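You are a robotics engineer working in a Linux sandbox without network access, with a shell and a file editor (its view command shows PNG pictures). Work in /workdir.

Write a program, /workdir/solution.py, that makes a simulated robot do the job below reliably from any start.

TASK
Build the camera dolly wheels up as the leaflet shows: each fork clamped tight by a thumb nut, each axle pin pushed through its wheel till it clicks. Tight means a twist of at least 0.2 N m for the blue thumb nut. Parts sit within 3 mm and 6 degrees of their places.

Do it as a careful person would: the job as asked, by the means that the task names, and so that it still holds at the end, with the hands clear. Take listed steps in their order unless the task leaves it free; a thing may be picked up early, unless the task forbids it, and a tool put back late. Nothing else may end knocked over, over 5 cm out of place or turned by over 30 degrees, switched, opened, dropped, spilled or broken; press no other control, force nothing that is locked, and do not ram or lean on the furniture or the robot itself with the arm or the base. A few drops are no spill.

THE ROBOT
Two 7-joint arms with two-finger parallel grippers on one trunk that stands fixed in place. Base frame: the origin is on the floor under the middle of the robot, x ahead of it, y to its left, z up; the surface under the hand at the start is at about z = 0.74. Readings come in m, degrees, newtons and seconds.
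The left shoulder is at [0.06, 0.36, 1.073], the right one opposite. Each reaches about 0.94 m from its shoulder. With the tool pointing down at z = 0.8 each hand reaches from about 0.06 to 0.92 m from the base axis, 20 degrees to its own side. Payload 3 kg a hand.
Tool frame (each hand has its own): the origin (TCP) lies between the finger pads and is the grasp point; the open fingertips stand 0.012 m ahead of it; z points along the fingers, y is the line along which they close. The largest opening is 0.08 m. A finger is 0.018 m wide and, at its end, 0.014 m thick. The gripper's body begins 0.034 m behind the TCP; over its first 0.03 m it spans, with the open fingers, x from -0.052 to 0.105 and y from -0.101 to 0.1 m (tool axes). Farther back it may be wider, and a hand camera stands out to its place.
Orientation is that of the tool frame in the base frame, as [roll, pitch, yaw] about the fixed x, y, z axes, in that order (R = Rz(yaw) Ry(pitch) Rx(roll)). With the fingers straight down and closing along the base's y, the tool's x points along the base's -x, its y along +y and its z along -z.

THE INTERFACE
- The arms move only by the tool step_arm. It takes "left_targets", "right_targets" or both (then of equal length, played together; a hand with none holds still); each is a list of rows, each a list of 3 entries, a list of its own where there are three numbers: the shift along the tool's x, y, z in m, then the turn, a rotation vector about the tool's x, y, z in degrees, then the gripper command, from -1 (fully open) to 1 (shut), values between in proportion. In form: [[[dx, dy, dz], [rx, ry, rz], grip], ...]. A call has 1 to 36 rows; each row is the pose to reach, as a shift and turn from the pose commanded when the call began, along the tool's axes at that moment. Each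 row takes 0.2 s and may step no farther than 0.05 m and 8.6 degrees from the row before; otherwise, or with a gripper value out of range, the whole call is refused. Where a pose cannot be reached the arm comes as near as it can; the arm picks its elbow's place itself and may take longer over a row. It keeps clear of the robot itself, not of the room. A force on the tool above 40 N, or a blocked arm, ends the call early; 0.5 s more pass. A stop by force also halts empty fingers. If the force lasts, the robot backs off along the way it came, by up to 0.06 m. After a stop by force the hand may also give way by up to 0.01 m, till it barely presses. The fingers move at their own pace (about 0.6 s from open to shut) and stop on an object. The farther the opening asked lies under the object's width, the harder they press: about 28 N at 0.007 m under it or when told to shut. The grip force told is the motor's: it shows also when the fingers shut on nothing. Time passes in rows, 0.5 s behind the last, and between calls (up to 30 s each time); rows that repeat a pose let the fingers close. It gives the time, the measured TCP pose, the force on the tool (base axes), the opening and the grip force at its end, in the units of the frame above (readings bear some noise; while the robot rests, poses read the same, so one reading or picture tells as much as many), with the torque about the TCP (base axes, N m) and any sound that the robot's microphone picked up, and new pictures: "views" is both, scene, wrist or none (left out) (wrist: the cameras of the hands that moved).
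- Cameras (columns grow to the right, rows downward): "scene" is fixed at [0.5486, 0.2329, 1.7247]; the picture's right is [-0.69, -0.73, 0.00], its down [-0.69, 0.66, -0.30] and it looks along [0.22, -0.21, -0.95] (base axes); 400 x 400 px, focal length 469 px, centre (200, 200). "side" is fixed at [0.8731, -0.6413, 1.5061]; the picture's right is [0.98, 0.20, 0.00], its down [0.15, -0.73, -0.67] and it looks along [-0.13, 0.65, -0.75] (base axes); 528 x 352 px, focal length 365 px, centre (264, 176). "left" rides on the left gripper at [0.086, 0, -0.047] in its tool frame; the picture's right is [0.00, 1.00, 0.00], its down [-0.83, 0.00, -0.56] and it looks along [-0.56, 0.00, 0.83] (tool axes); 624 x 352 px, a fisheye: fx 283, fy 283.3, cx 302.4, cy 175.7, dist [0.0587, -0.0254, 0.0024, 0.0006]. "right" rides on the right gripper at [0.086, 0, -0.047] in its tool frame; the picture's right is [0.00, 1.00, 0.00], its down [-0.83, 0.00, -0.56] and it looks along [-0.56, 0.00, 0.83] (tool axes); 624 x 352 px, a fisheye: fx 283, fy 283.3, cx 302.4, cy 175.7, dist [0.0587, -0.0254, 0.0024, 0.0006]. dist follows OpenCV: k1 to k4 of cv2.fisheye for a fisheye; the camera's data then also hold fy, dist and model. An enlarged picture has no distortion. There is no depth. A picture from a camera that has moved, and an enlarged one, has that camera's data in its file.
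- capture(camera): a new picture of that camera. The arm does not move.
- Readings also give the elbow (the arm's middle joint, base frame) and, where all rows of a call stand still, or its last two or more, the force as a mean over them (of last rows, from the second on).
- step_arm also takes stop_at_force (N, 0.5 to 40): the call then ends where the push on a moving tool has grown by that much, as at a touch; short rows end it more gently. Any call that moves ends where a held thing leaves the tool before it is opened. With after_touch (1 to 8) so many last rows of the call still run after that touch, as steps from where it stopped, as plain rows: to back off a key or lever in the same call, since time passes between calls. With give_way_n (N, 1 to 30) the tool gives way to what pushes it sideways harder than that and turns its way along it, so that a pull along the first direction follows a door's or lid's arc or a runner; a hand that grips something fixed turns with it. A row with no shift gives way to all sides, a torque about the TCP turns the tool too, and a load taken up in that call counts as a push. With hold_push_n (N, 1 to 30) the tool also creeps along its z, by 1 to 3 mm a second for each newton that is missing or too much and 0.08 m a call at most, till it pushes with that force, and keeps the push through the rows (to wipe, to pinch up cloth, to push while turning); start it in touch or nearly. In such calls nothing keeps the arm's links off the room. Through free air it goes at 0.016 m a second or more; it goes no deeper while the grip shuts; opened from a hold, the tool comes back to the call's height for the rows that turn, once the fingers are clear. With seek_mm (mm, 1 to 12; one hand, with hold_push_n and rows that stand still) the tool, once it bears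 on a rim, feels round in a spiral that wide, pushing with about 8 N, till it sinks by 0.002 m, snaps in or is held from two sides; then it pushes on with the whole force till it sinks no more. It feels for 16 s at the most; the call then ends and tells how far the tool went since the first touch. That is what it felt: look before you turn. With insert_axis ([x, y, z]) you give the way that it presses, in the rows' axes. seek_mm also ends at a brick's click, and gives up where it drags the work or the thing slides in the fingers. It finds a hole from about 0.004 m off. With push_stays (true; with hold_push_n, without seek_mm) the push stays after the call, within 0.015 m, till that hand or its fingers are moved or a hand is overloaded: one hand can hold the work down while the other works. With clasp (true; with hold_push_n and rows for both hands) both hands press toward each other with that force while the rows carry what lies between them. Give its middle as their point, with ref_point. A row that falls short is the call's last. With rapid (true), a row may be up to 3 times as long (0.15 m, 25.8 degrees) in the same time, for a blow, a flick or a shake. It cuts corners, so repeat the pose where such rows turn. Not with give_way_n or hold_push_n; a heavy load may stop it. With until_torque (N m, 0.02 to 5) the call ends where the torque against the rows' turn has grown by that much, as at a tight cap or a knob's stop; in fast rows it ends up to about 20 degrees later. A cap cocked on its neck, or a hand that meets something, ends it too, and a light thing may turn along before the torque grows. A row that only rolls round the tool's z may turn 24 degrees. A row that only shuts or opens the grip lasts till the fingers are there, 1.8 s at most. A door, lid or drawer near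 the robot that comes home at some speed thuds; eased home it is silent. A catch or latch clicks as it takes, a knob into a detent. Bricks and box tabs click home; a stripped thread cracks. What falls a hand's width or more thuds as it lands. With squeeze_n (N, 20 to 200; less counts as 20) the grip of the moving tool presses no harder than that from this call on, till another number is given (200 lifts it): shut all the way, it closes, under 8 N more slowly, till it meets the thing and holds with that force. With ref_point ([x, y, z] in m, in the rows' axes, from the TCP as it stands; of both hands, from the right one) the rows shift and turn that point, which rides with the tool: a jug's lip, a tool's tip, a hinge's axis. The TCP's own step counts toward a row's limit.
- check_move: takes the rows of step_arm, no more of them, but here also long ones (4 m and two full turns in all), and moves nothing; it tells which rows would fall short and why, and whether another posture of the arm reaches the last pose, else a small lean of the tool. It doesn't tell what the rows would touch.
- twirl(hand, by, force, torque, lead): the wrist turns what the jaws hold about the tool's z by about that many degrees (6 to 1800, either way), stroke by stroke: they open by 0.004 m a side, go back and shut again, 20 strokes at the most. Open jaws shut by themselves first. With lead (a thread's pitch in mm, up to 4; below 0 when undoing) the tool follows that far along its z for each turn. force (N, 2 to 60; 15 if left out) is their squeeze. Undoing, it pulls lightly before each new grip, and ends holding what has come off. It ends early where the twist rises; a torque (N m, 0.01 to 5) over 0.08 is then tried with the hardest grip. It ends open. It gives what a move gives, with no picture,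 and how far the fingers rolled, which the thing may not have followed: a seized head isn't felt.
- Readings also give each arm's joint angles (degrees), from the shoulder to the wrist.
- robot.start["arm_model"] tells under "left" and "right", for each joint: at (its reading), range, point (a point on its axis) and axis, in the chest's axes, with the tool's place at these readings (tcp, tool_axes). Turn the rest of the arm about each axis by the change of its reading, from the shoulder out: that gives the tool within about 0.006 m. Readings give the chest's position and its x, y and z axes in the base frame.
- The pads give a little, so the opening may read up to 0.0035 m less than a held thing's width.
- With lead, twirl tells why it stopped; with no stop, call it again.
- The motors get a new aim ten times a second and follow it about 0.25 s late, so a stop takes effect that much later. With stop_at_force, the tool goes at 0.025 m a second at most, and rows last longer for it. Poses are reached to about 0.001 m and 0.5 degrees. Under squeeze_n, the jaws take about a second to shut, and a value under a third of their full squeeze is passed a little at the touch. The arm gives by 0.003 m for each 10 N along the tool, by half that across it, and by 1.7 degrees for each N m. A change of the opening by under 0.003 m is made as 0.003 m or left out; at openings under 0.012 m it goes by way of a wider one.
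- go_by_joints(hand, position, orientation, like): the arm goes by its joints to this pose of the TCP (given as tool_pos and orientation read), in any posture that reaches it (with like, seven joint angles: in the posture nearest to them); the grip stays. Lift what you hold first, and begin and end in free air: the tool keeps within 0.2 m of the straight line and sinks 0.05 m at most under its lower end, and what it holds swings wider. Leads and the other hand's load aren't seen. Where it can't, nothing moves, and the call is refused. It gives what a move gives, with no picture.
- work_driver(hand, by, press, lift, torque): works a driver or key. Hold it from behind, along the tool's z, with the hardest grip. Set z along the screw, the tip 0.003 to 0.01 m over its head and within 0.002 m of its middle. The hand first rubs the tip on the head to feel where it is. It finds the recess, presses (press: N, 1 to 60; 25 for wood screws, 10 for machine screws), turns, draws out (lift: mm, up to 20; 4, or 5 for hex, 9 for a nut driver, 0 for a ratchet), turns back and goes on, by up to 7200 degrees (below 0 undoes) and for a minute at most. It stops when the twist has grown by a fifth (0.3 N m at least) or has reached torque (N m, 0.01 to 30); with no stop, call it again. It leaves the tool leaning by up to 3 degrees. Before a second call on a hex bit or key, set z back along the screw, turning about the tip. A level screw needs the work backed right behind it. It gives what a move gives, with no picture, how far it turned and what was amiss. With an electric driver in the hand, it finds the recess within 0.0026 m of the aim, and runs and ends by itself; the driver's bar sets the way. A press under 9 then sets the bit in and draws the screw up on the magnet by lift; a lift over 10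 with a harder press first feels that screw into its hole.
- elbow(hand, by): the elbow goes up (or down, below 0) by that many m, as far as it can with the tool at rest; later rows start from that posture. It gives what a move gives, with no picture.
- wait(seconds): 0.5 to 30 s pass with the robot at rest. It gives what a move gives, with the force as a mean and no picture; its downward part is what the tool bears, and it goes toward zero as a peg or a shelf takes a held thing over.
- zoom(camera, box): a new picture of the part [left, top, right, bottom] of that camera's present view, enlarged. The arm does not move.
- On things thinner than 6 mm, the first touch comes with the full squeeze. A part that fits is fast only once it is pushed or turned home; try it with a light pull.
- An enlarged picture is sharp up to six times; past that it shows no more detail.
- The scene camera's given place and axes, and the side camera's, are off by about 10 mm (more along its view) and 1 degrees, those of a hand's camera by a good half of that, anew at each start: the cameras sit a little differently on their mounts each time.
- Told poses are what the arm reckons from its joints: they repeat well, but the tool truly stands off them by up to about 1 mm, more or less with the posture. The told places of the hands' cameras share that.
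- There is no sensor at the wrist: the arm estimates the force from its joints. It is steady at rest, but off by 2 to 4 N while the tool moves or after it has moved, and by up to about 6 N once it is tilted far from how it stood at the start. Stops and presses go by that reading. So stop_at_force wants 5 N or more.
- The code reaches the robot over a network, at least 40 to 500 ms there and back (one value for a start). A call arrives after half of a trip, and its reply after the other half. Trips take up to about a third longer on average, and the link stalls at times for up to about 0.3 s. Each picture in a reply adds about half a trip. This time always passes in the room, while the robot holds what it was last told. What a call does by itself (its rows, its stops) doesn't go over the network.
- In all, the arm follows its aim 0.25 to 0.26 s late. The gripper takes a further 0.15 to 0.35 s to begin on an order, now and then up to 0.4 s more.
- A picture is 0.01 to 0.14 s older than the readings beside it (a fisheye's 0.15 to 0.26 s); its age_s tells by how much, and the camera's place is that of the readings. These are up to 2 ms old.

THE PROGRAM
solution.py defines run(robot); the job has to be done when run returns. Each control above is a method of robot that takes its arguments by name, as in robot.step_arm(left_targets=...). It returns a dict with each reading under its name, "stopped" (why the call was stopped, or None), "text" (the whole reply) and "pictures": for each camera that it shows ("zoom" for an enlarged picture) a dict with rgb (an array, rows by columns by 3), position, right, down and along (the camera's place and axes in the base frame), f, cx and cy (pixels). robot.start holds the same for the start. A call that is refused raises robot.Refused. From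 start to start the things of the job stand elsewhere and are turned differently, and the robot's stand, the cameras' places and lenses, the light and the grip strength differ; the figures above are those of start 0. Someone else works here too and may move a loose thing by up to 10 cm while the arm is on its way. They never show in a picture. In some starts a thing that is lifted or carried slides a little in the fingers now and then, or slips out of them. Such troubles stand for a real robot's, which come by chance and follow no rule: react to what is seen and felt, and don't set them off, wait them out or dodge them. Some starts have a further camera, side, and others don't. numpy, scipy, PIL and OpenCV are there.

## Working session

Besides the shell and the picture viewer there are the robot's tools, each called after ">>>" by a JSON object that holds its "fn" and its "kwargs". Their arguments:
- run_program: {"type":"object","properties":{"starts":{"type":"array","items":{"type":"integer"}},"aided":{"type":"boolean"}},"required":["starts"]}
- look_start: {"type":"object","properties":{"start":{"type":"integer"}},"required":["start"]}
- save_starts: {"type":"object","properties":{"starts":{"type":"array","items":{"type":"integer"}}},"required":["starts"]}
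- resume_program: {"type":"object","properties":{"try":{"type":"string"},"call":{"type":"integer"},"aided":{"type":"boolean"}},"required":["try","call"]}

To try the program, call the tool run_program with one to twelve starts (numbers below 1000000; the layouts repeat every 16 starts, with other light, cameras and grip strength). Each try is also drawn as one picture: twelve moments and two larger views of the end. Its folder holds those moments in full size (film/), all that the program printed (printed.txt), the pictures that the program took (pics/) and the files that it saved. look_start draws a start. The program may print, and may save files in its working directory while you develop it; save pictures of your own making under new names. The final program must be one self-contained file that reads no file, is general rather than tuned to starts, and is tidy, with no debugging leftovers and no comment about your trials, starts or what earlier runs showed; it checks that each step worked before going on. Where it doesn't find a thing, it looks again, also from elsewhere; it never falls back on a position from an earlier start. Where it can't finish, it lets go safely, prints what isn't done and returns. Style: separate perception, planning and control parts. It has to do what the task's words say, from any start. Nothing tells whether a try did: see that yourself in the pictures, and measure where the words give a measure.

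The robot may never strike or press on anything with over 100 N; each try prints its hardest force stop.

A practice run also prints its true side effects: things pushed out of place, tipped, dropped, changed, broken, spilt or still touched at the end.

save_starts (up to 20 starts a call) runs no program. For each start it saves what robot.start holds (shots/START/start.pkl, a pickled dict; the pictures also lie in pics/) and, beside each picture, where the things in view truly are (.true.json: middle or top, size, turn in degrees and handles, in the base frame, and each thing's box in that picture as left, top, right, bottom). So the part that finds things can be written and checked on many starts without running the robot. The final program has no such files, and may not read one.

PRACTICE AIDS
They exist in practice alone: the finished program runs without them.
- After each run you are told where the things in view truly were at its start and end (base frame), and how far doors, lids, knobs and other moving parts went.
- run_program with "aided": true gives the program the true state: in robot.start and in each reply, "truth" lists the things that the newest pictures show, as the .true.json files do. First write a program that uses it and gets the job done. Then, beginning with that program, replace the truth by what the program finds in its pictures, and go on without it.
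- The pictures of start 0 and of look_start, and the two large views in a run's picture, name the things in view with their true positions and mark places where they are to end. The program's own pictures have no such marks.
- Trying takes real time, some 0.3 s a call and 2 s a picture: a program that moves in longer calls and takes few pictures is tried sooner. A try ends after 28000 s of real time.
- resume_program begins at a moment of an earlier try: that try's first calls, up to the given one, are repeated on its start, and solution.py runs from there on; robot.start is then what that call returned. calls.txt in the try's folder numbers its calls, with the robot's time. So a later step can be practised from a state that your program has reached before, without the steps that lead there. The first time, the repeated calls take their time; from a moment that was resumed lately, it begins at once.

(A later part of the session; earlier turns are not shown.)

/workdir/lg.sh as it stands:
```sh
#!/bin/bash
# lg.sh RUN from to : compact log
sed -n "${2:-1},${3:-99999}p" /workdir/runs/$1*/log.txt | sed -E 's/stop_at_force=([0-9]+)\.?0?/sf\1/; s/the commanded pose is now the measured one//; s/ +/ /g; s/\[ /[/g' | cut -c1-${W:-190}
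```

View /workdir/m1.png

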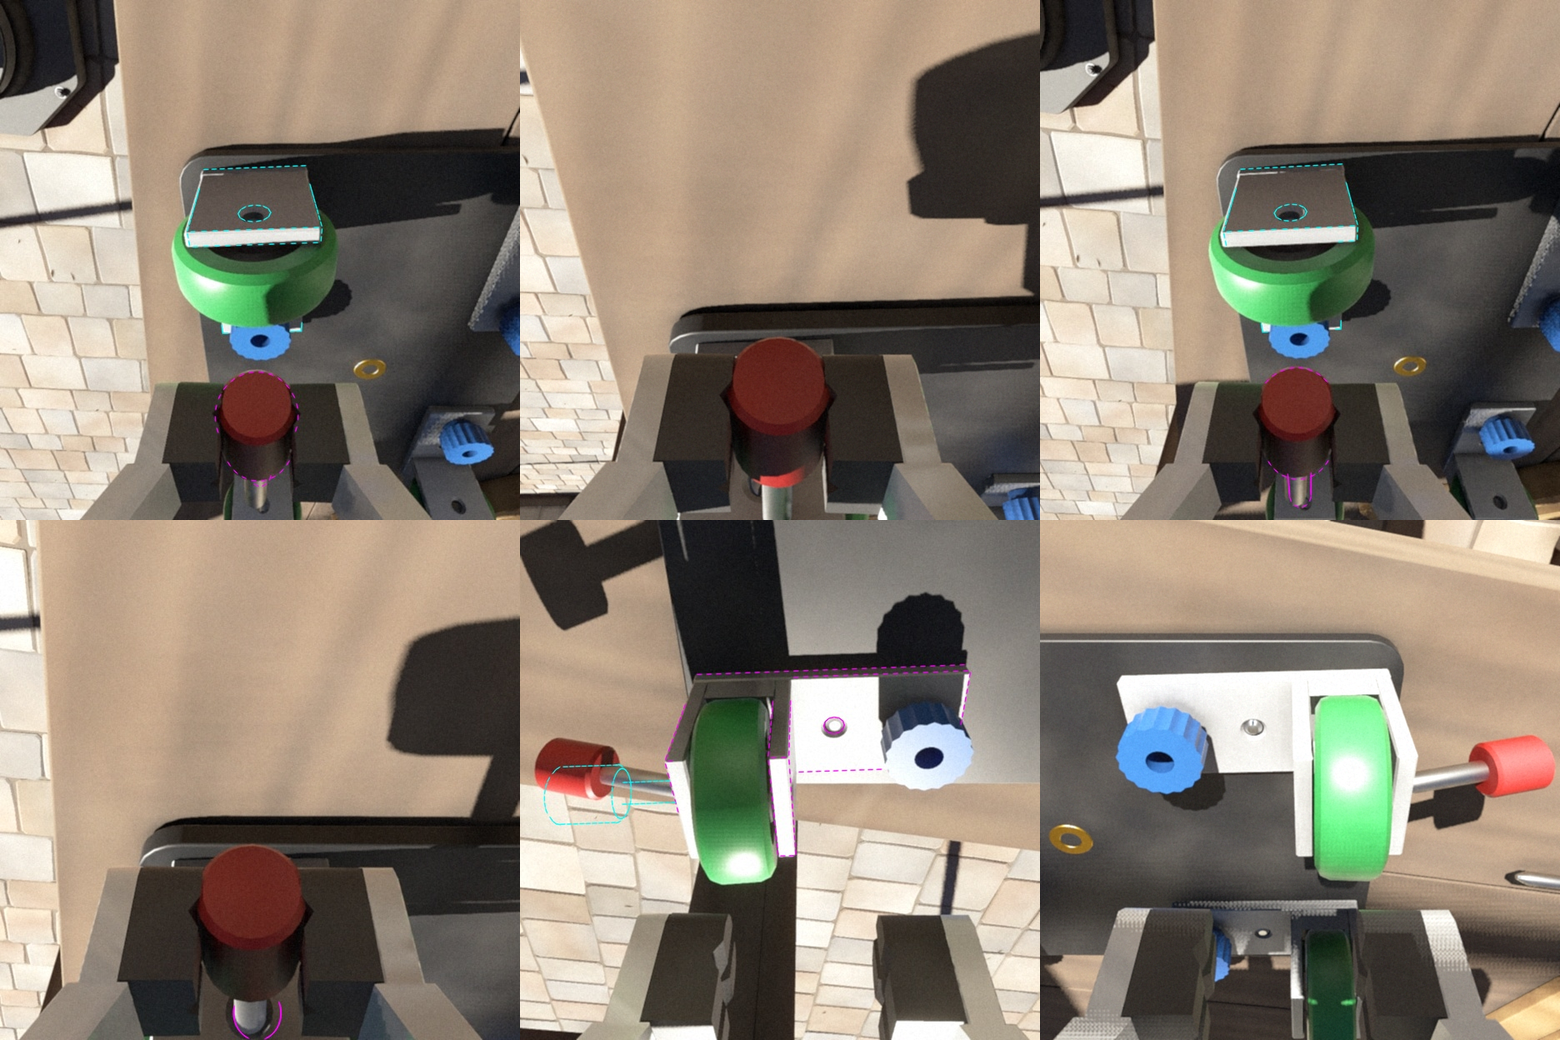

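```bash
cd /workdir; W=220 ./lg.sh 037_start53 1075 1160 | grep -v -E "^[0-9.]+ #[0-9]+ [lr] [0-9]+ \[" ; cat src/25_find.py
```

```text
1578.5 #715 == place_pin left near left
1578.5 #715 == bring left near left
1580.1 #717 held_pose p124 pin 0.67 [3.2 -0. -1. 0. -11.6 -0. ] at [631.5 -72.1 831.5] 109.3 col1
1580.1 #717 relocate p124 fork 0.42 [-16.9 -4.3 0. -0. 0. 6.4] at [653.6 -124.4 748. ] 115.6 
1580.1 #717 == find_deck
1583.3 #719 detect p125 deck 7.2s 0.17[738.4 -172.5 748. ]/120/t0 0.13[768.5 -269.1 748. ]/108/t0
1592.0 #721 detect p126 deck 7.2s 0.18[735.3 -174.9 748. ]/111/t0 0.13[874.7 -277.8 748. ]/3/t0
1602.0 #723 detect p127 deck 6.5s 0.20[735.4 -174.8 748. ]/116/t0
1610.0 #725 detect p128 deck 5.9s 0.20[735.6 -174.3 748. ]/115/t0
1618.6 #727 detect p129 deck 6.4s 0.19[734.8 -177.5 748. ]/112/t0 0.12[913.7 -283. 748. ]/12/t0
1618.6 #727 !! find_deck the deck was not found
1618.6 #727 == free_hand
1626.5 #728 == lay_down left
1633.5 #730 l 9 sf8 [648.9 255.1 763.3] hd-120/10 F [0.7 1.2 -0.7] Tz -0.06 w14.4/40 j7 -131.8 TOUCH7 
1636.4 #732 == find_deck
1639.8 #734 detect p130 deck 6.5s 0.18[735.8 -174.7 748.1]/112/t0 0.15[775.7 -268.8 748. ]/112/t0
1647.8 #736 detect p131 deck 9.5s 0.21[735.3 -174.7 748. ]/111/t0 0.13[820.1 -296.3 748. ]/11/t0
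1660.1 #738 detect p132 deck 6.7s 0.18[735.4 -174.2 748. ]/115/t0
1668.2 #740 detect p133 deck 7.7s 0.20[735.6 -174.2 748. ]/115/t0
1678.5 #742 detect p134 deck 5.6s 0.21[735.3 -174.3 748. ]/112/t0 0.12[913.8 -283.3 748. ]/12/t0
1678.5 #742 !! find_deck the deck was not found
1678.5 #742 == free_hand
1678.5 #742 == find_deck
1685.9 #744 detect p135 deck 5.6s 0.20[735.5 -174.3 748. ]/115/t0 0.16[775.9 -265.9 748. ]/112/t0
1693.0 #746 detect p136 deck 5.7s 0.25[737.7 -174.9 748. ]/113/t0 0.14[769.4 -267.5 748. ]/107/t0
1701.4 #748 detect p137 deck 5.3s 0.17[735.1 -174.3 748. ]/119/t0
1708.0 #750 detect p138 deck 4.4s 0.20[736. -174.1 748. ]/115/t0
1715.0 #752 detect p139 deck 6.0s 0.22[735.2 -174.2 748. ]/112/t0 0.12[913.7 -283.1 748. ]/12/t0
1715.0 #752 !! find_deck the deck was not found
1715.0 #752 == free_hand
1715.0 #752 == find_deck
1722.8 #754 detect p140 deck 6.2s 0.24[735.6 -175. 747.9]/112/t0 0.16[775.4 -264.8 748. ]/112/t0
1730.5 #756 detect p141 deck 6.8s 0.20[739.5 -171.6 748. ]/107/t0 0.15[815.2 -301.1 748. ]/11/t0
1740.0 #758 detect p142 deck 5.1s 0.17[735.7 -174.4 748. ]/115/t0 0.15[804.9 -292.8 748. ]/20/t0
1746.6 #760 detect p143 deck 4.8s 0.21[735.8 -174. 748. ]/116/t0
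1753.9 #762 detect p144 deck 7.1s 0.20[735.2 -174.1 748. ]/111/t0 0.12[911. -282.5 748. ]/11/t0
1753.9 #762 !! find_deck the deck was not found
1753.9 #762 == free_hand
1753.9 #762 == find_deck
1763.0 #764 detect p145 deck 7.9s 0.16[742.1 -171.7 748. ]/119/t0 0.15[775.9 -266.3 748. ]/112/t0
1772.5 #766 detect p146 deck 7.9s 0.20[735.2 -175. 748. ]/111/t0 0.12[822.2 -297.3 748. ]/11/t0
1783.0 #768 detect p147 deck 6.2s 0.19[735.8 -174.1 748. ]/115/t0 0.12[805.7 -292.9 748. ]/20/t0
1790.8 #770 detect p148 deck 6.0s 0.20[735.7 -173.9 748. ]/115/t0
1799.3 #772 detect p149 deck 8.2s 0.21[734.8 -177.2 748. ]/112/t0 0.11[914.9 -283.3 748. ]/12/t0
1799.3 #772 !! find_deck the deck was not found
1799.3 #772 == free_hand
1799.3 #772 == find_deck
1809.4 #774 detect p150 deck 6.5s 0.19[740.7 -174. 748. ]/108/t0 0.16[775.6 -265.7 748. ]/112/t0
1817.4 #776 detect p151 deck 6.2s 0.19[735.6 -175. 748. ]/111/t0 0.15[769.3 -267.3 748. ]/107/t0
1826.4 #778 detect p152 deck 5.6s 0.18[735.7 -174.3 748. ]/115/t0 0.14[805. -293. 748.]/20/t0
1833.5 #780 detect p153 deck 7.3s 0.18[735.8 -174.3 748. ]/115/t0
# ----------------------------------------------------------------------------------------------
# Perception: finding parts in a view
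# ----------------------------------------------------------------------------------------------

WORK_AREA = ((545.0, -520.0), (965.0, 460.0))
TILE = 44.0

# How well an outline must be borne out for a glimpse, a sighting, a plain one and one beyond doubt.
GLIMPSED = 0.33
SEEN = 0.42
PLAIN = 0.65
CERTAIN = 0.75

# Heights over the table and turns of things as they are laid out; rolls and pitches of fallen ones.
REST_Z = {"deck": 0.0, "fork": 0.0, "nut": 0.0, "wheel": 31.0, "pin": 15.5}
YAWS = {"deck": range(0, 180, 4), "fork": range(0, 360, 10), "nut": [0], "wheel": range(0, 180, 10),
        "pin": range(0, 360, 12)}
TILTS = {"fork": [*itertools.product((-20, 0, 20), (-15, 0, 15)), (45, 0), (-45, 0), (0, 35), (0, -35),
                  (90, 0), (-90, 0), (0, 90), (180, 0), (180, -34)],
         "nut": [(0, pitch) for pitch in (0, 25, 55, 90, 120, 155, 180)],
         "wheel": [(0, pitch) for pitch in (0, 20, 45, 70, 90)],
         "pin": [(0, pitch) for pitch in (-50, -25, -5, 15, 45, 90)]}

COLOUR_SPOTS = {"nut": [(9 * c, 9 * s, z) for c, s in ((1, 0), (0, 1), (-1, 0), (0, -1)) for z in (7, 10, 13)],
                "wheel": [(x, 22 * np.sin(a), 22 * np.cos(a)) for x in (-5, 5) for a in np.arange(10) * np.pi / 5],
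                "pin": [(x, 6 * np.sin(a), 6 * np.cos(a)) for x in (4, 9, 14) for a in np.arange(8) * np.pi / 4]}
GLARE = 200
FORK_TAIL = SHAPES["fork"].around((0, 0, 0), 38.0)

# How far a held part may stray from where it was gripped: by its weight alone, and in any way that the pads allow.
SAGGING = {"fork": (0.7, 2, 10, 15, 0.7, 0.7), "nut": (0.12, 0.7, 10, 0.7, 5, 0.01),
           "wheel": (0.7, 0.15, 10, 0.01, 0.7, 0.7), "pin": (0.12, 0.7, 10, 0.01, 15, 0.7)}
SLIDING = {"fork": (0.7, 10, 10, 15, 0.7, 0.7), "nut": (10, 0.7, 10, 0.7, 15, 0.01),
           "wheel": (0.7, 10, 10, 0.01, 0.7, 0.7), "pin": (10, 0.7, 10, 0.01, 15, 0.7)}

NOMINAL_MOUNT = pose((86.0, 0.0, -47.5), rotation=np.column_stack(
    [Y, unit(np.array([-0.8275, 0, -0.5615])), unit(np.array([-0.5615, 0, 0.8275]))]))
MOUNT_SPREAD = np.array([6.0, 6.0, 6.0, 0.7, 0.7, 0.7])


def overlap(kind, first, second):
    """Whether two poses are too near for two parts of a kind."""
    return np.linalg.norm(middle(kind, first) - middle(kind, second)) < 0.5 * RADII[kind] + 12


def in_work_area(places):
    return np.all((places[..., :2] >= WORK_AREA[0]) & (places[..., :2] <= WORK_AREA[1]), axis=-1)


def at_rest(kind, frame):
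    """The pose of a thing that lies there as it is laid out."""
    return pose((*frame[:2, 3], TABLE_Z + REST_Z[kind]), yaw_of(frame))


def is_at_rest(kind, frame):
    return np.abs(difference(frame, at_rest(kind, frame))).max() < 0.6


def shows_colour(view, kind, frame):
    """Whether a part shows its kind's colour there, if it has one."""
    if kind not in COLOUR_SPOTS:
        return True
    pixels = view.project(apply(frame, COLOUR_SPOTS[kind]))
    columns, rows = pixels[view.inside(pixels)].astype(int).T
    glaring = view.rgb[rows, columns].min(-1) >= GLARE
    return view.colours[kind][rows, columns].sum() > 0.2 * (len(pixels) - glaring.sum())


def shown_share(view, kind, frame):
    """How much of a part's outline lies in the picture, hidden by nothing."""
    whole, shown = (len(view.outline(SHAPES[kind], frame, True, blocked)[0]) for blocked in (False, True))
    return shown / max(whole, 1)


def tiles(view, kind):
    """Places of the work area, a tile apart, that the view shows and where a part of this kind may lie."""
    if kind in COLOUR_SPOTS:
        pixels = np.argwhere(view.colours[kind][::2, ::2])[:, ::-1] * 2
        spots = np.vstack([view.on_plane(pixels, TABLE_Z + height) for height in (10, 35)])
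        cells, counts = np.unique(np.round(spots[in_work_area(spots), :2] / TILE), axis=0, return_counts=True)
        return cells[counts >= 8] * TILE
    places = np.array(list(itertools.product(*(np.arange(low, high, TILE) for low, high in zip(*WORK_AREA)))))
    pixels = view.project(np.c_[places, np.full(len(places), TABLE_Z)])
    return places[view.inside(pixels, border=110 if kind == "deck" else 25)]


def rest_lies(kind):
    """The poses of a thing as it is laid out, its middle over the origin."""
    centred = pose(np.multiply(MIDDLES[kind], (-1, -1, 0)))
    return [pose((TABLE_Z + REST_Z[kind]) * Z, yaw) @ centred for yaw in YAWS[kind]]


def fallen_lies(kind):
    """The poses of a part that has fallen on the table or on something low, its middle over the origin."""
    tilts = [turn(pitch * Y) @ turn(roll * X) @ pose(np.negative(MIDDLES[kind])) for roll, pitch in TILTS[kind]]
    heights = (6,) if kind == "fork" else (3, 22)
    return [pose((TABLE_Z + height - lowest(kind, tilt)) * Z, yaw) @ tilt
            for tilt in tilts for height in heights for yaw in range(0, 360, 12)]


def matches(view, kind, places, lies, spread, count):
    """Scored poses of parts of a kind that lie near these places in one of these ways, best first."""
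    shape, found = SHAPES[kind], []
    scored = [best_shift(view, shape, shifted(lie, (*place, 0)), (X, Y), 0.56 * TILE, 3.5, blocked=False)
              for place in places for lie in lies]
    for _, start in leaders(scored, 3 * count):
        score, frame = fit(view, shape, start, spread, (4, 3, 3, 2.5, 2, 1.5, 1, 1))
        if kind == "fork":
            score = min(score, 1.4 * support(view, FORK_TAIL, frame))
        if (in_work_area(middle(kind, frame)) and -12 < lowest(kind, frame) - TABLE_Z < 60
                and shows_colour(view, kind, frame) and shown_share(view, kind, frame) > 0.6):
            found.append((score, frame))
    return leaders(found, count, partial(overlap, kind))


def detect(view, kind, spread=RESTING, count=5):
    """Scored poses of the things of a kind that lie as they are laid out, best first."""
    return matches(view, kind, tiles(view, kind), rest_lies(kind), spread, count)


def detect_stray(view, kind, known, spot):
    """Scored poses of a part that is none of the known things, however it lies near a spot."""
    known = [(other, *fit(view, SHAPES[other], frame, LEVEL)) for other, frame in known
             if view.inside(view.project(middle(other, frame)), border=-80)]
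    view = view.without([(other, frame) for other, score, frame in known if score >= GLIMPSED])
    found, places = detect(view, kind, count=2), tiles(view, kind)
    if kind == "fork":
        if found and found[0][0] >= CERTAIN:
            return found
        places = places[np.linalg.norm(places - spot[:2], axis=1) < 105]
    fallen = matches(view, kind, places, fallen_lies(kind), FREE, 8)
    return found + [(score - 0.04, frame) for score, frame in fallen]


def relocate(view, shape, frame, pivot, spread=RESTING, slack=14.0):
    """The support and the pose of a thing near where it is expected, maybe turned a little about a pivot."""
    best = fit(view, shape, frame, spread)
    if best[0] < PLAIN:
        starts = [pose(pivot, yaw) @ pose(-pivot) @ frame for yaw in range(-15, 16, 3)]
        scored = [best_shift(view, shape, start, (X, Y), slack, 1.5) for start in starts]
        best = best_of([best] + [fit(view, shape, start, spread) for _, start in leaders(scored, 3)])
    return best


def held_pose(view, kind, frame):
    """The support and the pose of a part in the fingers, where it may have slid and swung."""
    shape = SHAPES[kind]
    sagged, starts = fit(view, shape, frame, SAGGING[kind]), [frame]
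    if sagged[0] < CERTAIN:
        swings = [0] if kind == "wheel" else range(-30, 31, 5)
        swung = [view.tool @ turn(swing * Y) @ inverse(view.tool) @ frame for swing in swings]
        scored = [best_shift(view, shape, start, view.tool[:3, [0, 2]].T, 14.0, 1.5) for start in swung]
        starts += [start for _, start in leaders(scored, 4)]
    slid = best_of(fit(view, shape, start, SLIDING[kind]) for start in starts)
    return slid if slid[0] > sagged[0] + 0.12 else sagged


def along_its_way(view, kind, seat, axis, length):
    """The support of a part that lies somewhere along an axis from a seat, and its step from that seat."""
    spread = np.r_[0.7 + 5 * np.abs(axis), np.ones(3)]
    score, frame = best_of(fit(view, SHAPES[kind], seat @ pose(way * axis), spread, (1.5, 1.2, 0.8, 0.6, 0.6))
                           for way in np.arange(0, length + 1, 2.0))
    return score * (score >= CERTAIN or shows_colour(view, kind, frame)), difference(seat, frame)


def solve_mount(sightings):
    """The camera's mount, the pose of a fork on the table that it saw from several sides, and the misfit."""
    marks = [(view, *view.outline(SHAPES["fork"], frame, rough=True)[:2], view.scale(frame[:3, 3]))
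             for view, frame in sightings]
    first = sightings[0][1]

    def poses(step):
        return nudged(NOMINAL_MOUNT, step[:6]), pose((*step[6:8], TABLE_Z), step[8])

    def misfits(step):
        mount, fork = poses(step)
        errors = [(lens_project(view.lens, apply(inverse(view.tool @ mount) @ fork, points)) - pixels).ravel() / scale
                  for view, points, pixels, scale in marks]
        return np.concatenate([0.6 * step[:6] / MOUNT_SPREAD] + errors)

    result = least_squares(misfits, np.r_[np.zeros(6), first[:2, 3], yaw_of(first)])
    return *poses(result.x), np.sqrt(np.mean(result.fun ** 2))


def reconciled(sightings):
    """The sightings of a fork, each one fitted anew from the pose on which all of them agree, if that does better."""
    shape = SHAPES["fork"]
    for _ in range(3):
        mount, fork, _ = solve_mount(sightings)
        refits = [fit(view, shape, view.camera @ inverse(view.tool @ mount) @ fork, FREE) for view, _ in sightings]
        sightings = [(view, refit if score > support(view, shape, seen) - 0.02 else seen)
                     for (view, seen), (score, refit) in zip(sightings, refits)]
    return sightings
```

```bash
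cd /workdir; cat src/20_vision.py; sed -n 1,242p src/10_shapes.py
```

```text
# ----------------------------------------------------------------------------------------------
# Perception: laying a shape on the edges of a picture
# ----------------------------------------------------------------------------------------------

# How far each of a pose's six axes may stray in a fit.
RESTING = (30.0, 30.0, 0.3, 0.1, 0.1, 30.0)
LEVEL = (30.0, 30.0, 10.0, 1.0, 1.0, 30.0)
FREE = (20.0, 20.0, 20.0, 15.0, 15.0, 15.0)

DIRECTIONS = 8


def lens_project(lens, local):
    """Pixels of points given in a camera's own frame."""
    if "dist" not in lens:
        return local[..., :2] / np.maximum(local[..., 2:], 1.0) * lens["f"] + (lens["cx"], lens["cy"])
    off_axis = np.linalg.norm(local[..., :2], axis=-1, keepdims=True) + 1e-9
    angle = np.arctan2(off_axis, local[..., 2:])
    bent = angle * (1 + sum(k * angle ** (2 * n + 2) for n, k in enumerate(lens["dist"])))
    return local[..., :2] / off_axis * bent * (lens["f"], lens["fy"]) + (lens["cx"], lens["cy"])


class View:
    """A hand camera's picture, with the tool's pose, the camera's mount and what may hide a part."""

    def __init__(self, picture, tool, mount, opening):
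        self.lens, self.rgb, self.tool = picture, picture["rgb"], tool
        self.remount(mount)
        self.blockers = [(gripper_shape(opening), tool)]
        smooth = cv2.GaussianBlur(self.rgb.astype(np.float32), (0, 0), 0.8)
        red, green, blue = cv2.split(np.log(smooth + 14.0))
        tone = cv2.merge([(red + green + blue) / 3, 0.9 * (red - green), 0.9 * (blue - green)])
        self.slopes = [cv2.Sobel(tone, cv2.CV_32F, *order, scale=1 / 8) for order in ((1, 0), (0, 1))]
        self.grain = 0.002 + float(np.median(np.sqrt((self.slopes[0] ** 2 + self.slopes[1] ** 2).sum(2))))
        red, green, blue = cv2.split(np.log(smooth + 6.0))
        self.colours = {"nut": (blue - red > 0.4) & (blue - green > 0.15) & (green - red > 0.06),
                        "wheel": (green - red > 0.25) & (green - blue > 0.12),
                        "pin": (red - green > 0.55) & (red - green > 2.2 * (green - blue))}
        self._maps = {}

    def remount(self, mount):
        self.camera = self.tool @ mount
        self._to_camera = inverse(self.camera)

    def behind(self, things):
        """The same view, knowing that these things hide what lies behind them."""
        view = copy.copy(self)
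        view.blockers = self.blockers + [(SHAPES[kind], frame) for kind, frame in things]
        return view

    def without(self, things):
        """The same view with the edges and the colour of these things wiped, so that they pass for no other."""
        view = self.behind(things)
        kept = np.ones(self.rgb.shape[:2], np.uint8)
        view.colours = {kind: mask.astype(np.uint8) for kind, mask in self.colours.items()}
        for kind, frame in things:
            pixels = np.rint(self.outline(SHAPES[kind], frame, blocked=False)[1]).astype(np.int32)
            for pixel in pixels.tolist():
                cv2.circle(kept, pixel, int(1.5 + 1.8 * self.scale(frame[:3, 3])), 0, -1)
            if kind in view.colours:
                cv2.fillConvexPoly(view.colours[kind], cv2.convexHull(pixels), 0)
        view.colours = {kind: mask * kept for kind, mask in view.colours.items()}
        view.slopes, view._maps = [slope * kept[..., None] for slope in self.slopes], {}
        return view

    def project(self, points):
        return lens_project(self.lens, apply(self._to_camera, points))

    def inside(self, pixels, border=3):
        return ((pixels >= border) & (pixels < np.array(self.rgb.shape[1::-1]) - border)).all(-1)

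    def scale(self, point):
        """Pixels per mm near a point."""
        return self.lens["f"] / np.linalg.norm(point - self.camera[:3, 3])

    def on_plane(self, pixels, height):
        """Where the rays of pixels meet a level plane."""
        flat = (np.asarray(pixels, float) - (self.lens["cx"], self.lens["cy"])) / self.lens["f"]
        rays, eye = np.c_[flat, np.ones(len(flat))] @ self.camera[:3, :3].T, self.camera[:3, 3]
        return eye + rays * (height - eye[2]) / np.minimum(rays[:, 2:], -0.05)

    def unblocked(self, points):
        free = np.ones(len(points), bool)
        for shape, frame in self.blockers:
            back = inverse(frame)
            free &= ~shape.hides(apply(back, points), apply(back, self.camera[:3, 3]), 0.4)
        return free

    def outline(self, shape, frame, rough=False, blocked=True):
        """The shape's edge points that show, in its own frame, with their pixels and normals."""
        eye = apply(inverse(frame), self.camera[:3, 3])
        points, tangents = shape.sketch(eye) if rough else shape.outline(eye)
        world = apply(frame, points)
        pixels = self.project(world)
        run = self.project(apply(frame, points + tangents)) - pixels
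        keep = np.linalg.norm(run, axis=1) > 0.25 * self.scale(frame[:3, 3])
        if blocked:
            keep &= self.inside(pixels) & self.unblocked(world)
        return points[keep], pixels[keep], unit(run[keep])[:, ::-1] * (1, -1)

    def edge_maps(self, slack):
        """For each direction, how clearly an edge lies across it within so many pixels."""
        if slack not in self._maps:
            angles = np.pi * np.arange(DIRECTIONS) / DIRECTIONS
            xx, xy, yy = ((a * b).sum(2) for a, b in itertools.combinations_with_replacement(self.slopes, 2))
            across = [np.sqrt(np.abs(c * c * xx + 2 * c * s * xy + s * s * yy)).astype(np.float32)
                      for c, s in zip(np.cos(angles), np.sin(angles))]
            disc = cv2.getStructuringElement(cv2.MORPH_ELLIPSE, (2 * slack + 1,) * 2)
            maps = []
            for k in range(DIRECTIONS):
                clear = np.maximum(across[k] - 1.3 * across[k - DIRECTIONS // 2], 0) ** 2
                maps.append(cv2.blur(cv2.dilate(clear / (clear + (3 * self.grain) ** 2), disc), (3, 3)))
            maps = np.array(maps) - 0.5 * np.mean(maps, axis=0)
            maps[:, [0, -1], :] = maps[:, :, [0, -1]] = 0.1
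            self._maps[slack] = maps
        return self._maps[slack]

    def nearest_edges(self, pixels, normals, span):
        """For each pixel the offset along its normal to the likeliest edge, and that edge's clearness."""
        steps = np.arange(-np.ceil(span) - 1, np.ceil(span) + 1.1, 0.5)
        spots = (pixels[:, None] + steps[:, None] * normals[:, None]).astype(np.float32)
        sx, sy = (cv2.remap(slope, spots, None, cv2.INTER_CUBIC, borderMode=cv2.BORDER_REPLICATE)
                  for slope in self.slopes)
        nx, ny = normals[:, 0, None, None], normals[:, 1, None, None]
        across, along = np.linalg.norm(sx * nx + sy * ny, axis=2), np.linalg.norm(sx * ny - sy * nx, axis=2)
        before, centre, after = across[:, :-2], across[:, 1:-1], across[:, 2:]
        clear = np.maximum(centre - along[:, 1:-1], 0) * ((centre >= before) & (centre > after))
        merit = np.sqrt(clear) * np.exp(-0.5 * (steps[1:-1] / (0.7 * span)) ** 2)
        best = np.arange(len(pixels)), merit.argmax(1)
        fraction = (before - after)[best] / (2 * (before - 2 * centre + after)[best] - 1e-9)
        clearness = clear[best] ** 2 / (clear[best] ** 2 + (2.5 * self.grain) ** 2)
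        return steps[1:-1][best[1]] + 0.5 * np.clip(fraction, -1, 1), clearness


def best_shift(view, shape, frame, axes, half, step, blocked=True):
    """The score and the pose of the shape's best shift along two axes, on a grid."""
    points, pixels, normals = view.outline(shape, frame, rough=True, blocked=blocked)
    world = apply(frame, points)
    if view.inside(pixels).sum() < 12:
        return -1.0, frame
    maps = view.edge_maps(max(1, int(round(0.5 * step * view.scale(frame[:3, 3])))))
    line = np.arange(-(half // step), half // step + 1) * step
    shifts = np.stack(np.meshgrid(line, line), axis=-1).reshape(-1, 2)
    rates = np.stack([view.project(world + axis) - pixels for axis in axes], axis=-1)
    columns, rows = np.rint(pixels[..., None] + rates @ shifts.T).astype(int).transpose(1, 0, 2)
    bins = np.rint(np.arctan2(normals[:, 1], normals[:, 0]) / np.pi * DIRECTIONS).astype(int) % DIRECTIONS
    scores = maps[bins[:, None], rows.clip(0, maps.shape[1] - 1), columns.clip(0, maps.shape[2] - 1)].mean(0)
    return scores.max(), shifted(frame, shifts[scores.argmax()] @ np.array(axes))


def leaders(scored, count, same=partial(within, distance=5.0, angle=11.0)):
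    """The best few of the scored poses that differ from one another."""
    best = []
    for score, frame in sorted(scored, key=lambda entry: -entry[0]):
        if not any(same(frame, other) for _, other in best):
            best.append((score, frame))
            if len(best) == count:
                break
    return best


def edge_equations(view, shape, frame, span):
    """Weighted rows and right sides that tie a step of the pose to the edges seen."""
    points, pixels, normals = view.outline(shape, frame)
    if len(points) < 8:
        return np.zeros((0, 6)), np.zeros(0)
    scale = view.scale(frame[:3, 3])
    span = max(span * scale, 1.5)
    offsets, clearness = view.nearest_edges(pixels, normals, span)
    pull = np.stack([((view.project(apply(frame, points + 0.1 * axis)) - pixels) * normals).sum(1) / 0.1
                     for axis in (X, Y, Z)], axis=1)
    weights = np.sqrt(clearness / (1 + (offsets / (0.4 * span)) ** 2) ** 2) / max(0.6 * scale, 1.5)
    return np.hstack([pull, np.radians(np.cross(points, pull))]) * weights[:, None], offsets * weights


def support(view, shape, frame):
    """The share of the shape's outline that edges in the picture bear out."""
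    _, pixels, normals = view.outline(shape, frame)
    if len(pixels) < 20:
        return 0.0
    slack = max(0.45 * view.scale(frame[:3, 3]), 0.9)
    offsets, clearness = view.nearest_edges(pixels, normals, 1.5 * slack)
    return float(np.mean(clearness * np.exp(-0.5 * (offsets / slack) ** 4)))


def fit(view, shape, start, spread, spans=(2.5, 2.0, 1.5, 1.0, 0.8, 0.6, 0.6)):
    """The support and the pose that lays the outline on edges, sought within ever smaller spans."""
    frame, spread = start, np.array(spread, float)
    for span in spans:
        rows, sides = edge_equations(view, shape, frame, span)
        rows, sides = np.vstack([rows, np.diag(1 / spread)]), np.r_[sides, difference(frame, start) / spread]
        frame = nudged(frame, np.linalg.lstsq(rows, sides, rcond=None)[0])
    return support(view, shape, frame), frame


# ----------------------------------------------------------------------------------------------
# Part shapes
# ----------------------------------------------------------------------------------------------

TABLE_Z = 740.0
DECK_HALF = (124.9, 89.7)
DECK_TOP = 8.0
STUD_AT = (50.0, 60.0)
STUD_RADIUS = 4.0
STUD_HEIGHT = 13.0
THREAD_PITCH = 1.25
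DOWEL_X = 27.0
WALLS = (40.0, 45.0, 65.0, 70.0)
SLOT_X = 55.0
FORK_TOP = 40.5
AXLE_Z = 32.0
NUT_SEAT_Z = 5.1
WHEEL_RADIUS = 25.1
PIN_HEAD = 18.0
PIN_SHAFT = 36.0


class Shape:
    """A rigid part as a camera sees it: edges, the sides of turned bodies and the solids that hide them.

    A row of edges holds a point, its tangent, the normals of the two faces and whether the edge is sharp.
    A row of sides holds a point of the axis, the axis, the radius there and the slope of the profile.
    """

    def __init__(self, spacing):
        self.spacing = spacing
        self.edges = np.zeros((0, 13))
        self.sides = np.zeros((0, 9))
        self.boxes = []
        self.rods = []
        self._sketches = {}

    @property
    def points(self):
        return self.edges[:, :3]

    def _add(self, points, tangents, face_a, face_b, sharp):
        columns = np.broadcast_arrays(points, tangents, face_a, face_b)
        flags = np.full((len(points), 1), float(sharp))
        self.edges = np.vstack([self.edges, np.hstack([*columns, flags])])

    def _shares(self, length):
        count = max(1, int(round(length / self.spacing)))
        return (np.arange(count)[:, None] + 0.5) / count

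    def edge(self, start, end, face_a, face_b):
        """A straight edge between two faces, given by their normals."""
        start, span = np.array(start, float), np.subtract(end, start)
        points = start + span * self._shares(np.linalg.norm(span))
        self._add(points, unit(span), face_a, face_b, True)

    def turned(self, origin, axis, profile, count, sharp=(), sides=True):
        """A body of revolution with a profile of (height, radius), its inside on the axis's side.

        The rings listed as sharp are edges wherever they show; the others only on the skyline.
        """
        origin, profile = np.array(origin, float), np.array(profile, float)
        first = unit(np.cross(axis, Y))
        angles = 2 * np.pi * (np.arange(count)[:, None] + 0.5) / count
        radial = np.cos(angles) * first + np.sin(angles) * np.cross(axis, first)
        slopes = unit(np.diff(profile, axis=0))
        faces = [along * radial - outward * axis for along, outward in slopes]
        for k in range(1, len(profile) - 1):
            points = origin + profile[k, 0] * axis + profile[k, 1] * radial
            self._add(points, np.cross(axis, radial), faces[k - 1], faces[k], k in sharp)
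        for low, high, slope in zip(profile[:-1], profile[1:], slopes):
            if sides and high[0] - low[0] > 1.5:
                for height, radius in low + (high - low) * self._shares(1.5 * np.linalg.norm(high - low)):
                    self.sides = np.vstack([self.sides, np.r_[origin + height * axis, axis, radius, slope]])

    def ring(self, centre, axis, radius, count):
        """A circle on a flat face."""
        self.turned(centre, axis, [(0, radius + 1), (0, radius), (0, 0)], count, sharp=(1,))

    def around(self, point, radius):
        """What lies of this shape within a radius of a point."""
        piece = copy.copy(self)
        piece.edges, piece.sides = (rows[np.linalg.norm(rows[:, :3] - point, axis=1) < radius]
                                    for rows in (self.edges, self.sides))
        piece._sketches = {}
        return piece

    def outline(self, eye):
        """Points and tangents of the edges that show from a place in the part's own frame."""
        sight = unit(eye - self.points)
        facing = np.stack([(sight * self.edges[:, k:k + 3]).sum(1) for k in (6, 9)])
        shows = (facing.max(0) > 0.05) & ((self.edges[:, 12] > 0) | (facing.min(0) < 0.05))
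        points, tangents = [self.points[shows]], [self.edges[shows, 3:6]]
        centre, axis = self.sides[:, :3], self.sides[:, 3:6]
        radius, along, outward = self.sides[:, 6:].T
        height = ((eye - centre) * axis).sum(1)
        across = eye - centre - height[:, None] * axis
        cosine = (radius + height * outward / along) / (np.linalg.norm(across, axis=1) + 1e-9)
        grazed = np.abs(cosine) < 0.95
        sine = np.sqrt(1 - np.clip(cosine, -1, 1) ** 2)
        for sign in (-1, 1):
            radial = cosine[:, None] * unit(across) + sign * sine[:, None] * np.cross(axis, unit(across))
            points.append((centre + radius[:, None] * radial)[grazed])
            tangents.append((along[:, None] * axis + outward[:, None] * radial)[grazed])
        points, tangents = np.vstack(points), np.vstack(tangents)
        free = ~self.hides(points, eye, -0.6)
        return points[free], tangents[free]

    def sketch(self, eye):
        """A thinned outline from about that place, kept for the next time."""
        pitch = 2.0 ** np.round(np.log2(np.linalg.norm(eye) / 7))
        key = tuple(np.round(eye / pitch) * pitch)
        if key not in self._sketches:
            points, tangents = self.outline(np.array(key))
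            stride = 1 + len(points) // 120
            self._sketches[key] = points[::stride].copy(), tangents[::stride].copy()
        return self._sketches[key]

    def hides(self, points, eye, margin):
        """Which points lie behind the part's solids, these grown by the margin."""
        hidden = np.zeros(len(points), bool)
        rays = eye - points + 1e-9
        for low, high in self.boxes:
            enter, leave = (np.subtract(low, margin) - points) / rays, (np.add(high, margin) - points) / rays
            near, far = np.minimum(enter, leave).max(1), np.maximum(enter, leave).min(1)
            hidden |= (far > np.maximum(near, 0)) & (near < 1)
        for origin, axis, low, high, radius in self.rods:
            height, rise = (points - origin) @ axis, rays @ axis + 1e-9
            enter, leave = (low - margin - height) / rise, (high + margin - height) / rise
            near, far = np.maximum(np.minimum(enter, leave), 0), np.minimum(np.maximum(enter, leave), 1)
            offset, drift = points - origin - np.outer(height, axis), rays - np.outer(rise, axis)
            closest = np.clip(-(offset * drift).sum(1) / (drift * drift).sum(1), near, far)
            hidden |= (far > near) & (np.linalg.norm(offset + closest[:, None] * drift, axis=1) < radius + margin)
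        return hidden


def deck_shape():
    """Origin under the middle, x along the long side."""
    shape, (long, short) = Shape(6.0), DECK_HALF
    for sign, (z, face) in itertools.product((-1, 1), ((DECK_TOP - 0.7, Z), (0.3, -Z))):
        shape.edge((13 - long, sign * short, z), (long - 13, sign * short, z), face, sign * Y)
        shape.edge((sign * long, 13 - short, z), (sign * long, short - 13, z), face, sign * X)
    for radius in (8.4, 4.35):
        shape.ring((0, 0, DECK_TOP + 0.3), Z, radius, 20)
    shape.spacing = 2.5
    stud = [(0, 0), (0, STUD_RADIUS), (STUD_HEIGHT - 1, STUD_RADIUS), (STUD_HEIGHT, STUD_RADIUS - 1), (STUD_HEIGHT, 0)]
    dowel = [(0, 0), (0, 3), (2.7, 3), (4, 1.85), (4, 0)]
    for end, side in itertools.product((-1, 1), repeat=2):
        foot = np.array([end * STUD_AT[0], side * STUD_AT[1], DECK_TOP])
        shape.turned(foot, Z, stud, 14, sharp=(3,))
        shape.rods.append((foot, Z, 0, STUD_HEIGHT - 0.5, STUD_RADIUS))
        shape.turned(foot + end * DOWEL_X * X, Z, dowel, 10, sharp=(2, 3), sides=False)
    return shape


def fork_shape():
    """Origin under the stud's hole, x toward the walls."""
    shape, tail, plate_half, wall_half = Shape(3.0), -14.0, 19.0, 18.0
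    for z, hole_z, end, face in ((4.0, 3.4, WALLS[0], Z), (0.25, 0.25, WALLS[-1], -Z)):
        shape.edge((tail, -plate_half, z), (tail, plate_half, z), face, -X)
        for sign in (-1, 1):
            shape.edge((tail, sign * plate_half, z), (end, sign * plate_half, z), face, sign * Y)
        shape.ring((0, 0, hole_z), face, 4.15, 14)
        shape.ring((DOWEL_X, 0, hole_z), face, 3.2, 12)
    shape.edge((WALLS[-1], -plate_half, 0.25), (WALLS[-1], plate_half, 0.25), -Z, X)
    shape.boxes.append(((tail, -plate_half, 0), (WALLS[-1], plate_half, 3.4)))
    for x, face in zip(WALLS, (-X, X, -X, X)):
        shape.edge((x, -wall_half, FORK_TOP), (x, wall_half, FORK_TOP), Z, face)
        shape.ring((x, 0, AXLE_Z), face, 4.5, 12)
        for sign in (-1, 1):
            shape.edge((x, sign * wall_half, 15), (x, sign * wall_half, FORK_TOP), sign * Y, face)
    for inner, outer in (WALLS[:2], WALLS[2:]):
        shape.boxes.append(((inner, -wall_half, 0), (outer, wall_half, FORK_TOP)))
        for sign in (-1, 1):
            shape.edge((inner, sign * wall_half, FORK_TOP), (outer, sign * wall_half, FORK_TOP), Z, sign * Y)
    shape.boxes.append(((WALLS[1], -wall_half, 0), (WALLS[2], wall_half, 8)))
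    return shape


def hole_shape():
    """The rim of the axle's hole in a fork's outer wall, in the fork's frame."""
    shape = Shape(1.0)
    shape.ring((WALLS[-1], 0, AXLE_Z), X, 4.5, 90)
    return shape


def nut_shape():
    """Origin under the middle of its boss, z up."""
    shape = Shape(3.0)
    shape.turned((0, 0, 0), Z, [(0, 0), (0, 8.4), (5, 8.4)], 24, sharp=(1,))
    shape.turned((0, 0, 0), Z, [(5, 0), (5, 12.7), (16, 12.7), (16, 0)], 32, sharp=(1, 2))
    for z, face in ((0, -Z), (16, Z)):
        shape.ring((0, 0, z), face, 4.2, 24)
    shape.rods += [(np.zeros(3), Z, 5, 16, 12.7), (np.zeros(3), Z, 0, 5, 8.4)]
    return shape


def wheel_shape():
    """Origin in the middle, x along the axle."""
    shape, flank = Shape(3.0), [(7.0, 24.55), (9.0, 22.4), (9.0, 0.0)]
    shape.turned((0, 0, 0), X, [(-x, radius) for x, radius in flank[::-1]] + [(0, WHEEL_RADIUS)] + flank, 48)
    for sign, (x, radius, count) in itertools.product((-1, 1), ((8.5, 16.0, 24), (9.0, 9.5, 16), (9.0, 5.0, 12))):
        shape.ring((sign * x, 0, 0), sign * X, radius, count)
    shape.rods.append((np.zeros(3), X, -8.3, 8.3, 23.3))
    return shape


def pin_shape():
    """Origin where the shaft leaves the head, x toward the head."""
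    shape = Shape(2.5)
    head = [(0, 0), (0, 6.8), (1.1, 7.9), (PIN_HEAD - 1.1, 7.9), (PIN_HEAD, 6.8), (PIN_HEAD, 0)]
    shape.turned((0, 0, 0), X, head, 24, sharp=(1,))
    shape.turned((0, 0, 0), X, [(-PIN_SHAFT, 0), (-PIN_SHAFT, 1), (5.5 - PIN_SHAFT, 3), (0, 3)], 8)
    shape.rods.append((np.zeros(3), X, 0, PIN_HEAD, 7.9))
    return shape


def gripper_shape(opening):
    """The fingers and the gripper's body, in the tool frame."""
    shape = Shape(1.0)
    sections = ((0, 14.5, -6, 12), (3, 21, -14, -6), (5, 27, -34, -14))
    for sign, (near, far, top, bottom) in itertools.product((-1, 1), sections):
        low, high = sorted(sign * (opening / 2 + y) for y in (near, far))
        shape.boxes.append(((-9, low, top), (9, high, bottom)))
    shape.boxes.append(((-22, -100, -90), (22, 100, -34)))
    return shape


SHAPES = {"deck": deck_shape(), "fork": fork_shape(), "nut": nut_shape(), "wheel": wheel_shape(), "pin": pin_shape(),
          "hole": hole_shape()}
MIDDLES = {"deck": (0, 0, 8), "fork": (28, 0, 15), "nut": (0, 0, 10), "wheel": (0, 0, 0), "pin": (-9, 0, 0)}
RADII = {"deck": 150.0, "fork": 48.0, "nut": 15.0, "wheel": 27.0, "pin": 28.0}


def middle(kind, frame):
    return apply(frame, MIDDLES[kind])


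def lowest(kind, frame):
    return apply(frame, SHAPES[kind].points)[:, 2].min()
```

```bash
cd /workdir; cat src/00_head.py | sed -n 1,106p; cat src/30_planning.py
```

```text
"""Builds the camera dolly wheels up: forks, thumb nuts, wheels, axle pins, in the leaflet's order.

Lengths are in mm and angles in degrees; a pose is a 4 x 4 matrix in the robot's base frame.
The parts of this file: geometry, part shapes, perception, planning, control and the job itself.
"""
import copy
import itertools
import re
from collections import deque, namedtuple
from contextlib import contextmanager, suppress
from functools import partial

import cv2
import numpy as np
from scipy.optimize import least_squares
from scipy.spatial.transform import Rotation

# ----------------------------------------------------------------------------------------------
# Geometry
# ----------------------------------------------------------------------------------------------

X, Y, Z = np.eye(3)


def pose(place=(0, 0, 0), yaw=0.0, rotation=None):
    result = np.eye(4)
    c, s = np.cos(np.radians(yaw)), np.sin(np.radians(yaw))
    result[:3, :3] = [[c, -s, 0], [s, c, 0], [0, 0, 1]] if rotation is None else rotation
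    result[:3, 3] = place
    return result


def turn(vector):
    """The pose that turns by a rotation vector."""
    return pose(rotation=cv2.Rodrigues(np.radians(np.asarray(vector, float)))[0])


def inverse(frame):
    return pose(-frame[:3, :3].T @ frame[:3, 3], rotation=frame[:3, :3].T)


def apply(frame, points):
    return np.asarray(points, float) @ frame[:3, :3].T + frame[:3, 3]


def shifted(frame, shift):
    """The pose moved along the base's axes."""
    return pose(shift) @ frame


def nudged(frame, step):
    """The pose moved by three shifts and three turns along its own axes."""
    return frame @ pose(step[:3]) @ turn(step[3:])


def difference(start, end):
    """The step that nudges one pose into the other."""
    between = inverse(start) @ end
    return np.r_[between[:3, 3], Rotation.from_matrix(between[:3, :3]).as_rotvec(degrees=True)]


def within(first, second, distance, angle):
    step = difference(first, second)
    return np.linalg.norm(step[:3]) < distance and np.linalg.norm(step[3:]) < angle


def bearing(vector):
    return np.degrees(np.arctan2(vector[1], vector[0]))


def yaw_of(frame):
    return bearing(frame[:3, 0])


def wrapped(angle):
    return (angle + 180.0) % 360.0 - 180.0


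def unit(vectors):
    return vectors / (np.linalg.norm(vectors, axis=-1, keepdims=True) + 1e-12)


def best_of(scored, default=None):
    """The entry whose first item is the highest."""
    return max(scored, key=lambda entry: entry[0], default=default)


def cheapest(costed):
    """The entry whose first item is the lowest, if there is any."""
    return min(costed, key=lambda entry: entry[0], default=None)


def tool_pose(place, heading, lean=0.0):
    """Fingers down, the hand's camera looking along the heading; lean tips the fingers that way."""
    return pose(place, heading) @ turn((0, -lean, 0)) @ pose(rotation=np.diag([-1.0, 1.0, -1.0]))


def heading_of(tool):
    return bearing(tool[:3, 1]) - 90.0


def lean_of(tool):
    """The angle between the fingers and straight down."""
    return np.degrees(np.arccos(np.clip(-tool[2, 2], -1, 1)))


# ----------------------------------------------------------------------------------------------
# Planning: what the arms reach and what is known of the table
# ----------------------------------------------------------------------------------------------

SHOULDER = (60.0, 360.0, 1073.0)
WRIST_BACK = 207.0
WRIST_ASIDE = 88.0
ARM_SPAN = 703.0
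ROLL_MIDDLE = -45.0
ROLL_SPAN = 150.0
MOST_INWARD = 26.0

STEPS = ("fork", "nut", "wheel", "pin")
SEATS = {"fork": pose(), "nut": pose((0, 0, NUT_SEAT_Z)), "wheel": pose((SLOT_X, 0, AXLE_Z)),
         "pin": pose((WALLS[-1], 0, AXLE_Z))}

# The room that a rack takes round a part that it holds: along x, along y, and its height.
RACKS = {"wheel": ((-28, 28), (-34, 34), 22), "pin": ((-62, 46), (-30, 30), 0)}
RACK_LENGTH = 140.0


def share_rack(first, second):
    return np.linalg.norm(first[:3, 3] - second[:3, 3]) < RACK_LENGTH


class Reach:
    """Which tool poses an arm can take, and lines between them that keep its wrist in range."""

    def __init__(self, sign):
        self.sign = sign
        self.shoulder = np.array(SHOULDER) * (1, sign, 1)

    def excess(self, tool):
        """By how much a pose lies too far out; negative if it is within reach."""
        offset = tool[:3, 3] - WRIST_BACK * tool[:3, 2] - self.shoulder
        along = offset @ tool[:3, 2]
        return np.hypot(along, np.linalg.norm(offset - along * tool[:3, 2]) - WRIST_ASIDE) - ARM_SPAN

    def middle_heading(self, tool):
        return bearing(tool[:3, 3] - self.shoulder) + self.sign * ROLL_MIDDLE

    def roll(self, tool):
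        """The wrist's roll from the middle of its range, counted like a heading."""
        return wrapped(heading_of(tool) - self.middle_heading(tool))

    def twist(self, tool):
        """How far the hand is turned from looking straight out from the shoulder."""
        return abs(self.roll(tool) + self.sign * ROLL_MIDDLE)

    def allows(self, *tools):
        for tool in tools:
            outward, sideways, _ = np.degrees(tool[:3, 2] @ pose(yaw=bearing(tool[:3, 3] - self.shoulder))[:3, :3])
            if self.excess(tool) > 0 or outward < -MOST_INWARD or abs(self.roll(tool)) > ROLL_SPAN - abs(sideways):
                return False
        return True

    def path(self, corners, stride):
        """Poses along lines through the corners, bent inward where reach ends, in steps that the robot takes."""
        poses = []
        for start, end in zip(corners[:-1], corners[1:]):
            first, last = (self.middle_heading(tool) + self.roll(tool) for tool in (start, end))
            tilt_from, tilt_to = inverse(pose(start[:3, 3], first)) @ start, inverse(pose(end[:3, 3], last)) @ end
            tilt, shift = difference(tilt_from, tilt_to), end[:3, 3] - start[:3, 3]
            angle = abs(last - first) + np.linalg.norm(tilt)
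            count = int(np.ceil(max(np.linalg.norm(shift) / stride, angle / 8.3) - 1e-6))
            farthest = max(0.0, self.excess(start), self.excess(end))
            for share in np.arange(1, count + 1) / max(count, 1):
                tool = pose(start[:3, 3] + share * shift, first + share * (last - first))
                tool = tool @ nudged(tilt_from, share * tilt)
                inward = unit((self.shoulder - tool[:3, 3]) * (1, 1, 0))
                poses.append(shifted(tool, max(0.0, self.excess(tool) - farthest) * inward))
        return poses or [corners[-1]]


class Site:
    """One corner of the deck: the kinds of part mounted there, and whether the next is set on already."""

    def __init__(self, end, side):
        self.offset = pose((end * STUD_AT[0], side * STUD_AT[1], DECK_TOP), 0 if end > 0 else 180)
        self.landmarks = SHAPES["deck"].around(apply(self.offset, 25 * X), 62.0)
        self.name = ("near " if side > 0 else "far ") + ("left" if end > 0 else "right")
        self.parts = []
        self.begun = False


class Bench:
    """What is known of the things on the table."""

    def __init__(self):
        self.deck = None
        self.sites = [Site(end, side) for side in (1, -1) for end in (1, -1)]
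        self.loose = {kind: [] for kind in STEPS}
        self.racked = []
        self.pulled_pins = []
        self.vanished = []
        self.failed_poses = []

    def seat(self, site, kind="fork"):
        return self.deck @ site.offset @ SEATS[kind]

    def due(self, kind):
        """The sites that are ready for a part of this kind."""
        return [site for site in self.sites if len(site.parts) == STEPS.index(kind)]

    def lacks(self, kind):
        """Whether fewer parts of a kind are known than are still needed."""
        return len(self.loose[kind]) < sum(kind not in site.parts and not site.begun for site in self.sites)

    def mounted(self):
        return [(kind, self.seat(site, kind)) for site in self.sites for kind in site.parts]

    def things(self, without=None):
        """The kinds and poses of all that is known, but for one loose part."""
        loose = [(kind, part) for kind in STEPS for part in self.loose[kind] if part is not without]
        return [("deck", self.deck)] + self.mounted() + loose

    def knows(self, kind, part):
        return any(other == kind and overlap(kind, part, frame) for other, frame in self.things())

    def letdowns(self, kind, part):
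        """How often a close look has not borne out a part that seemed to lie there."""
        return sum(other == kind and overlap(kind, part, frame) for other, frame in self.vanished)

    def failures(self, tool):
        """How often the hand has come to grief at about this pose."""
        return sum(within(failed, tool, 12.0, 25.0) for failed in self.failed_poses)

    def note(self, kind, part):
        self.loose[kind].append(part)
        if kind in RACKS and is_at_rest(kind, part):
            self.racked.append((kind, part))

    def note_rack_pull(self, pin, shift):
        """Moves all that lies in this pin's rack."""
        self.pulled_pins.append(pin)
        for part in [part for _, part in self.racked if share_rack(pin, part)]:
            part[:3, 3] += shift

    def site_holding(self, kind, part):
        """The site on whose stud this nut sits or in whose fork this pin sticks, if any."""
        for site in self.due(kind) if kind in ("nut", "pin") else []:
            seat, axis = self.seat(site, kind), 2 if kind == "nut" else 0
            offset = difference(seat, part)[:3]
            if (seat[:3, axis] @ part[:3, axis] > 0.95 and -6 < offset[axis] < (14 if kind == "nut" else 30)
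                    and np.linalg.norm(np.delete(offset, axis)) < 8):
                return site
        return None

    def forget(self, kind, part, gone=False):
        """Strikes a loose part off the list, and the rack round it if it is gone from its place."""
        self.loose[kind] = [other for other in self.loose[kind] if other is not part]
        self.racked = [entry for entry in self.racked if not (gone and entry[1] is part)]

    def rack_points(self):
        points = [np.zeros((0, 3))]
        for kind, part in self.racked:
            xs, ys, top = RACKS[kind]
            grid = itertools.product(np.linspace(*xs, 11), np.linspace(*ys, 9), [top - REST_Z[kind]])
            points.append(apply(part, list(grid)))
        return np.vstack(points)

    def obstacles(self, without=None):
        """Points on everything but one loose part."""
        points = [apply(frame, SHAPES[kind].points) for kind, frame in self.things(without)]
        return np.vstack(points + [self.rack_points()])
```

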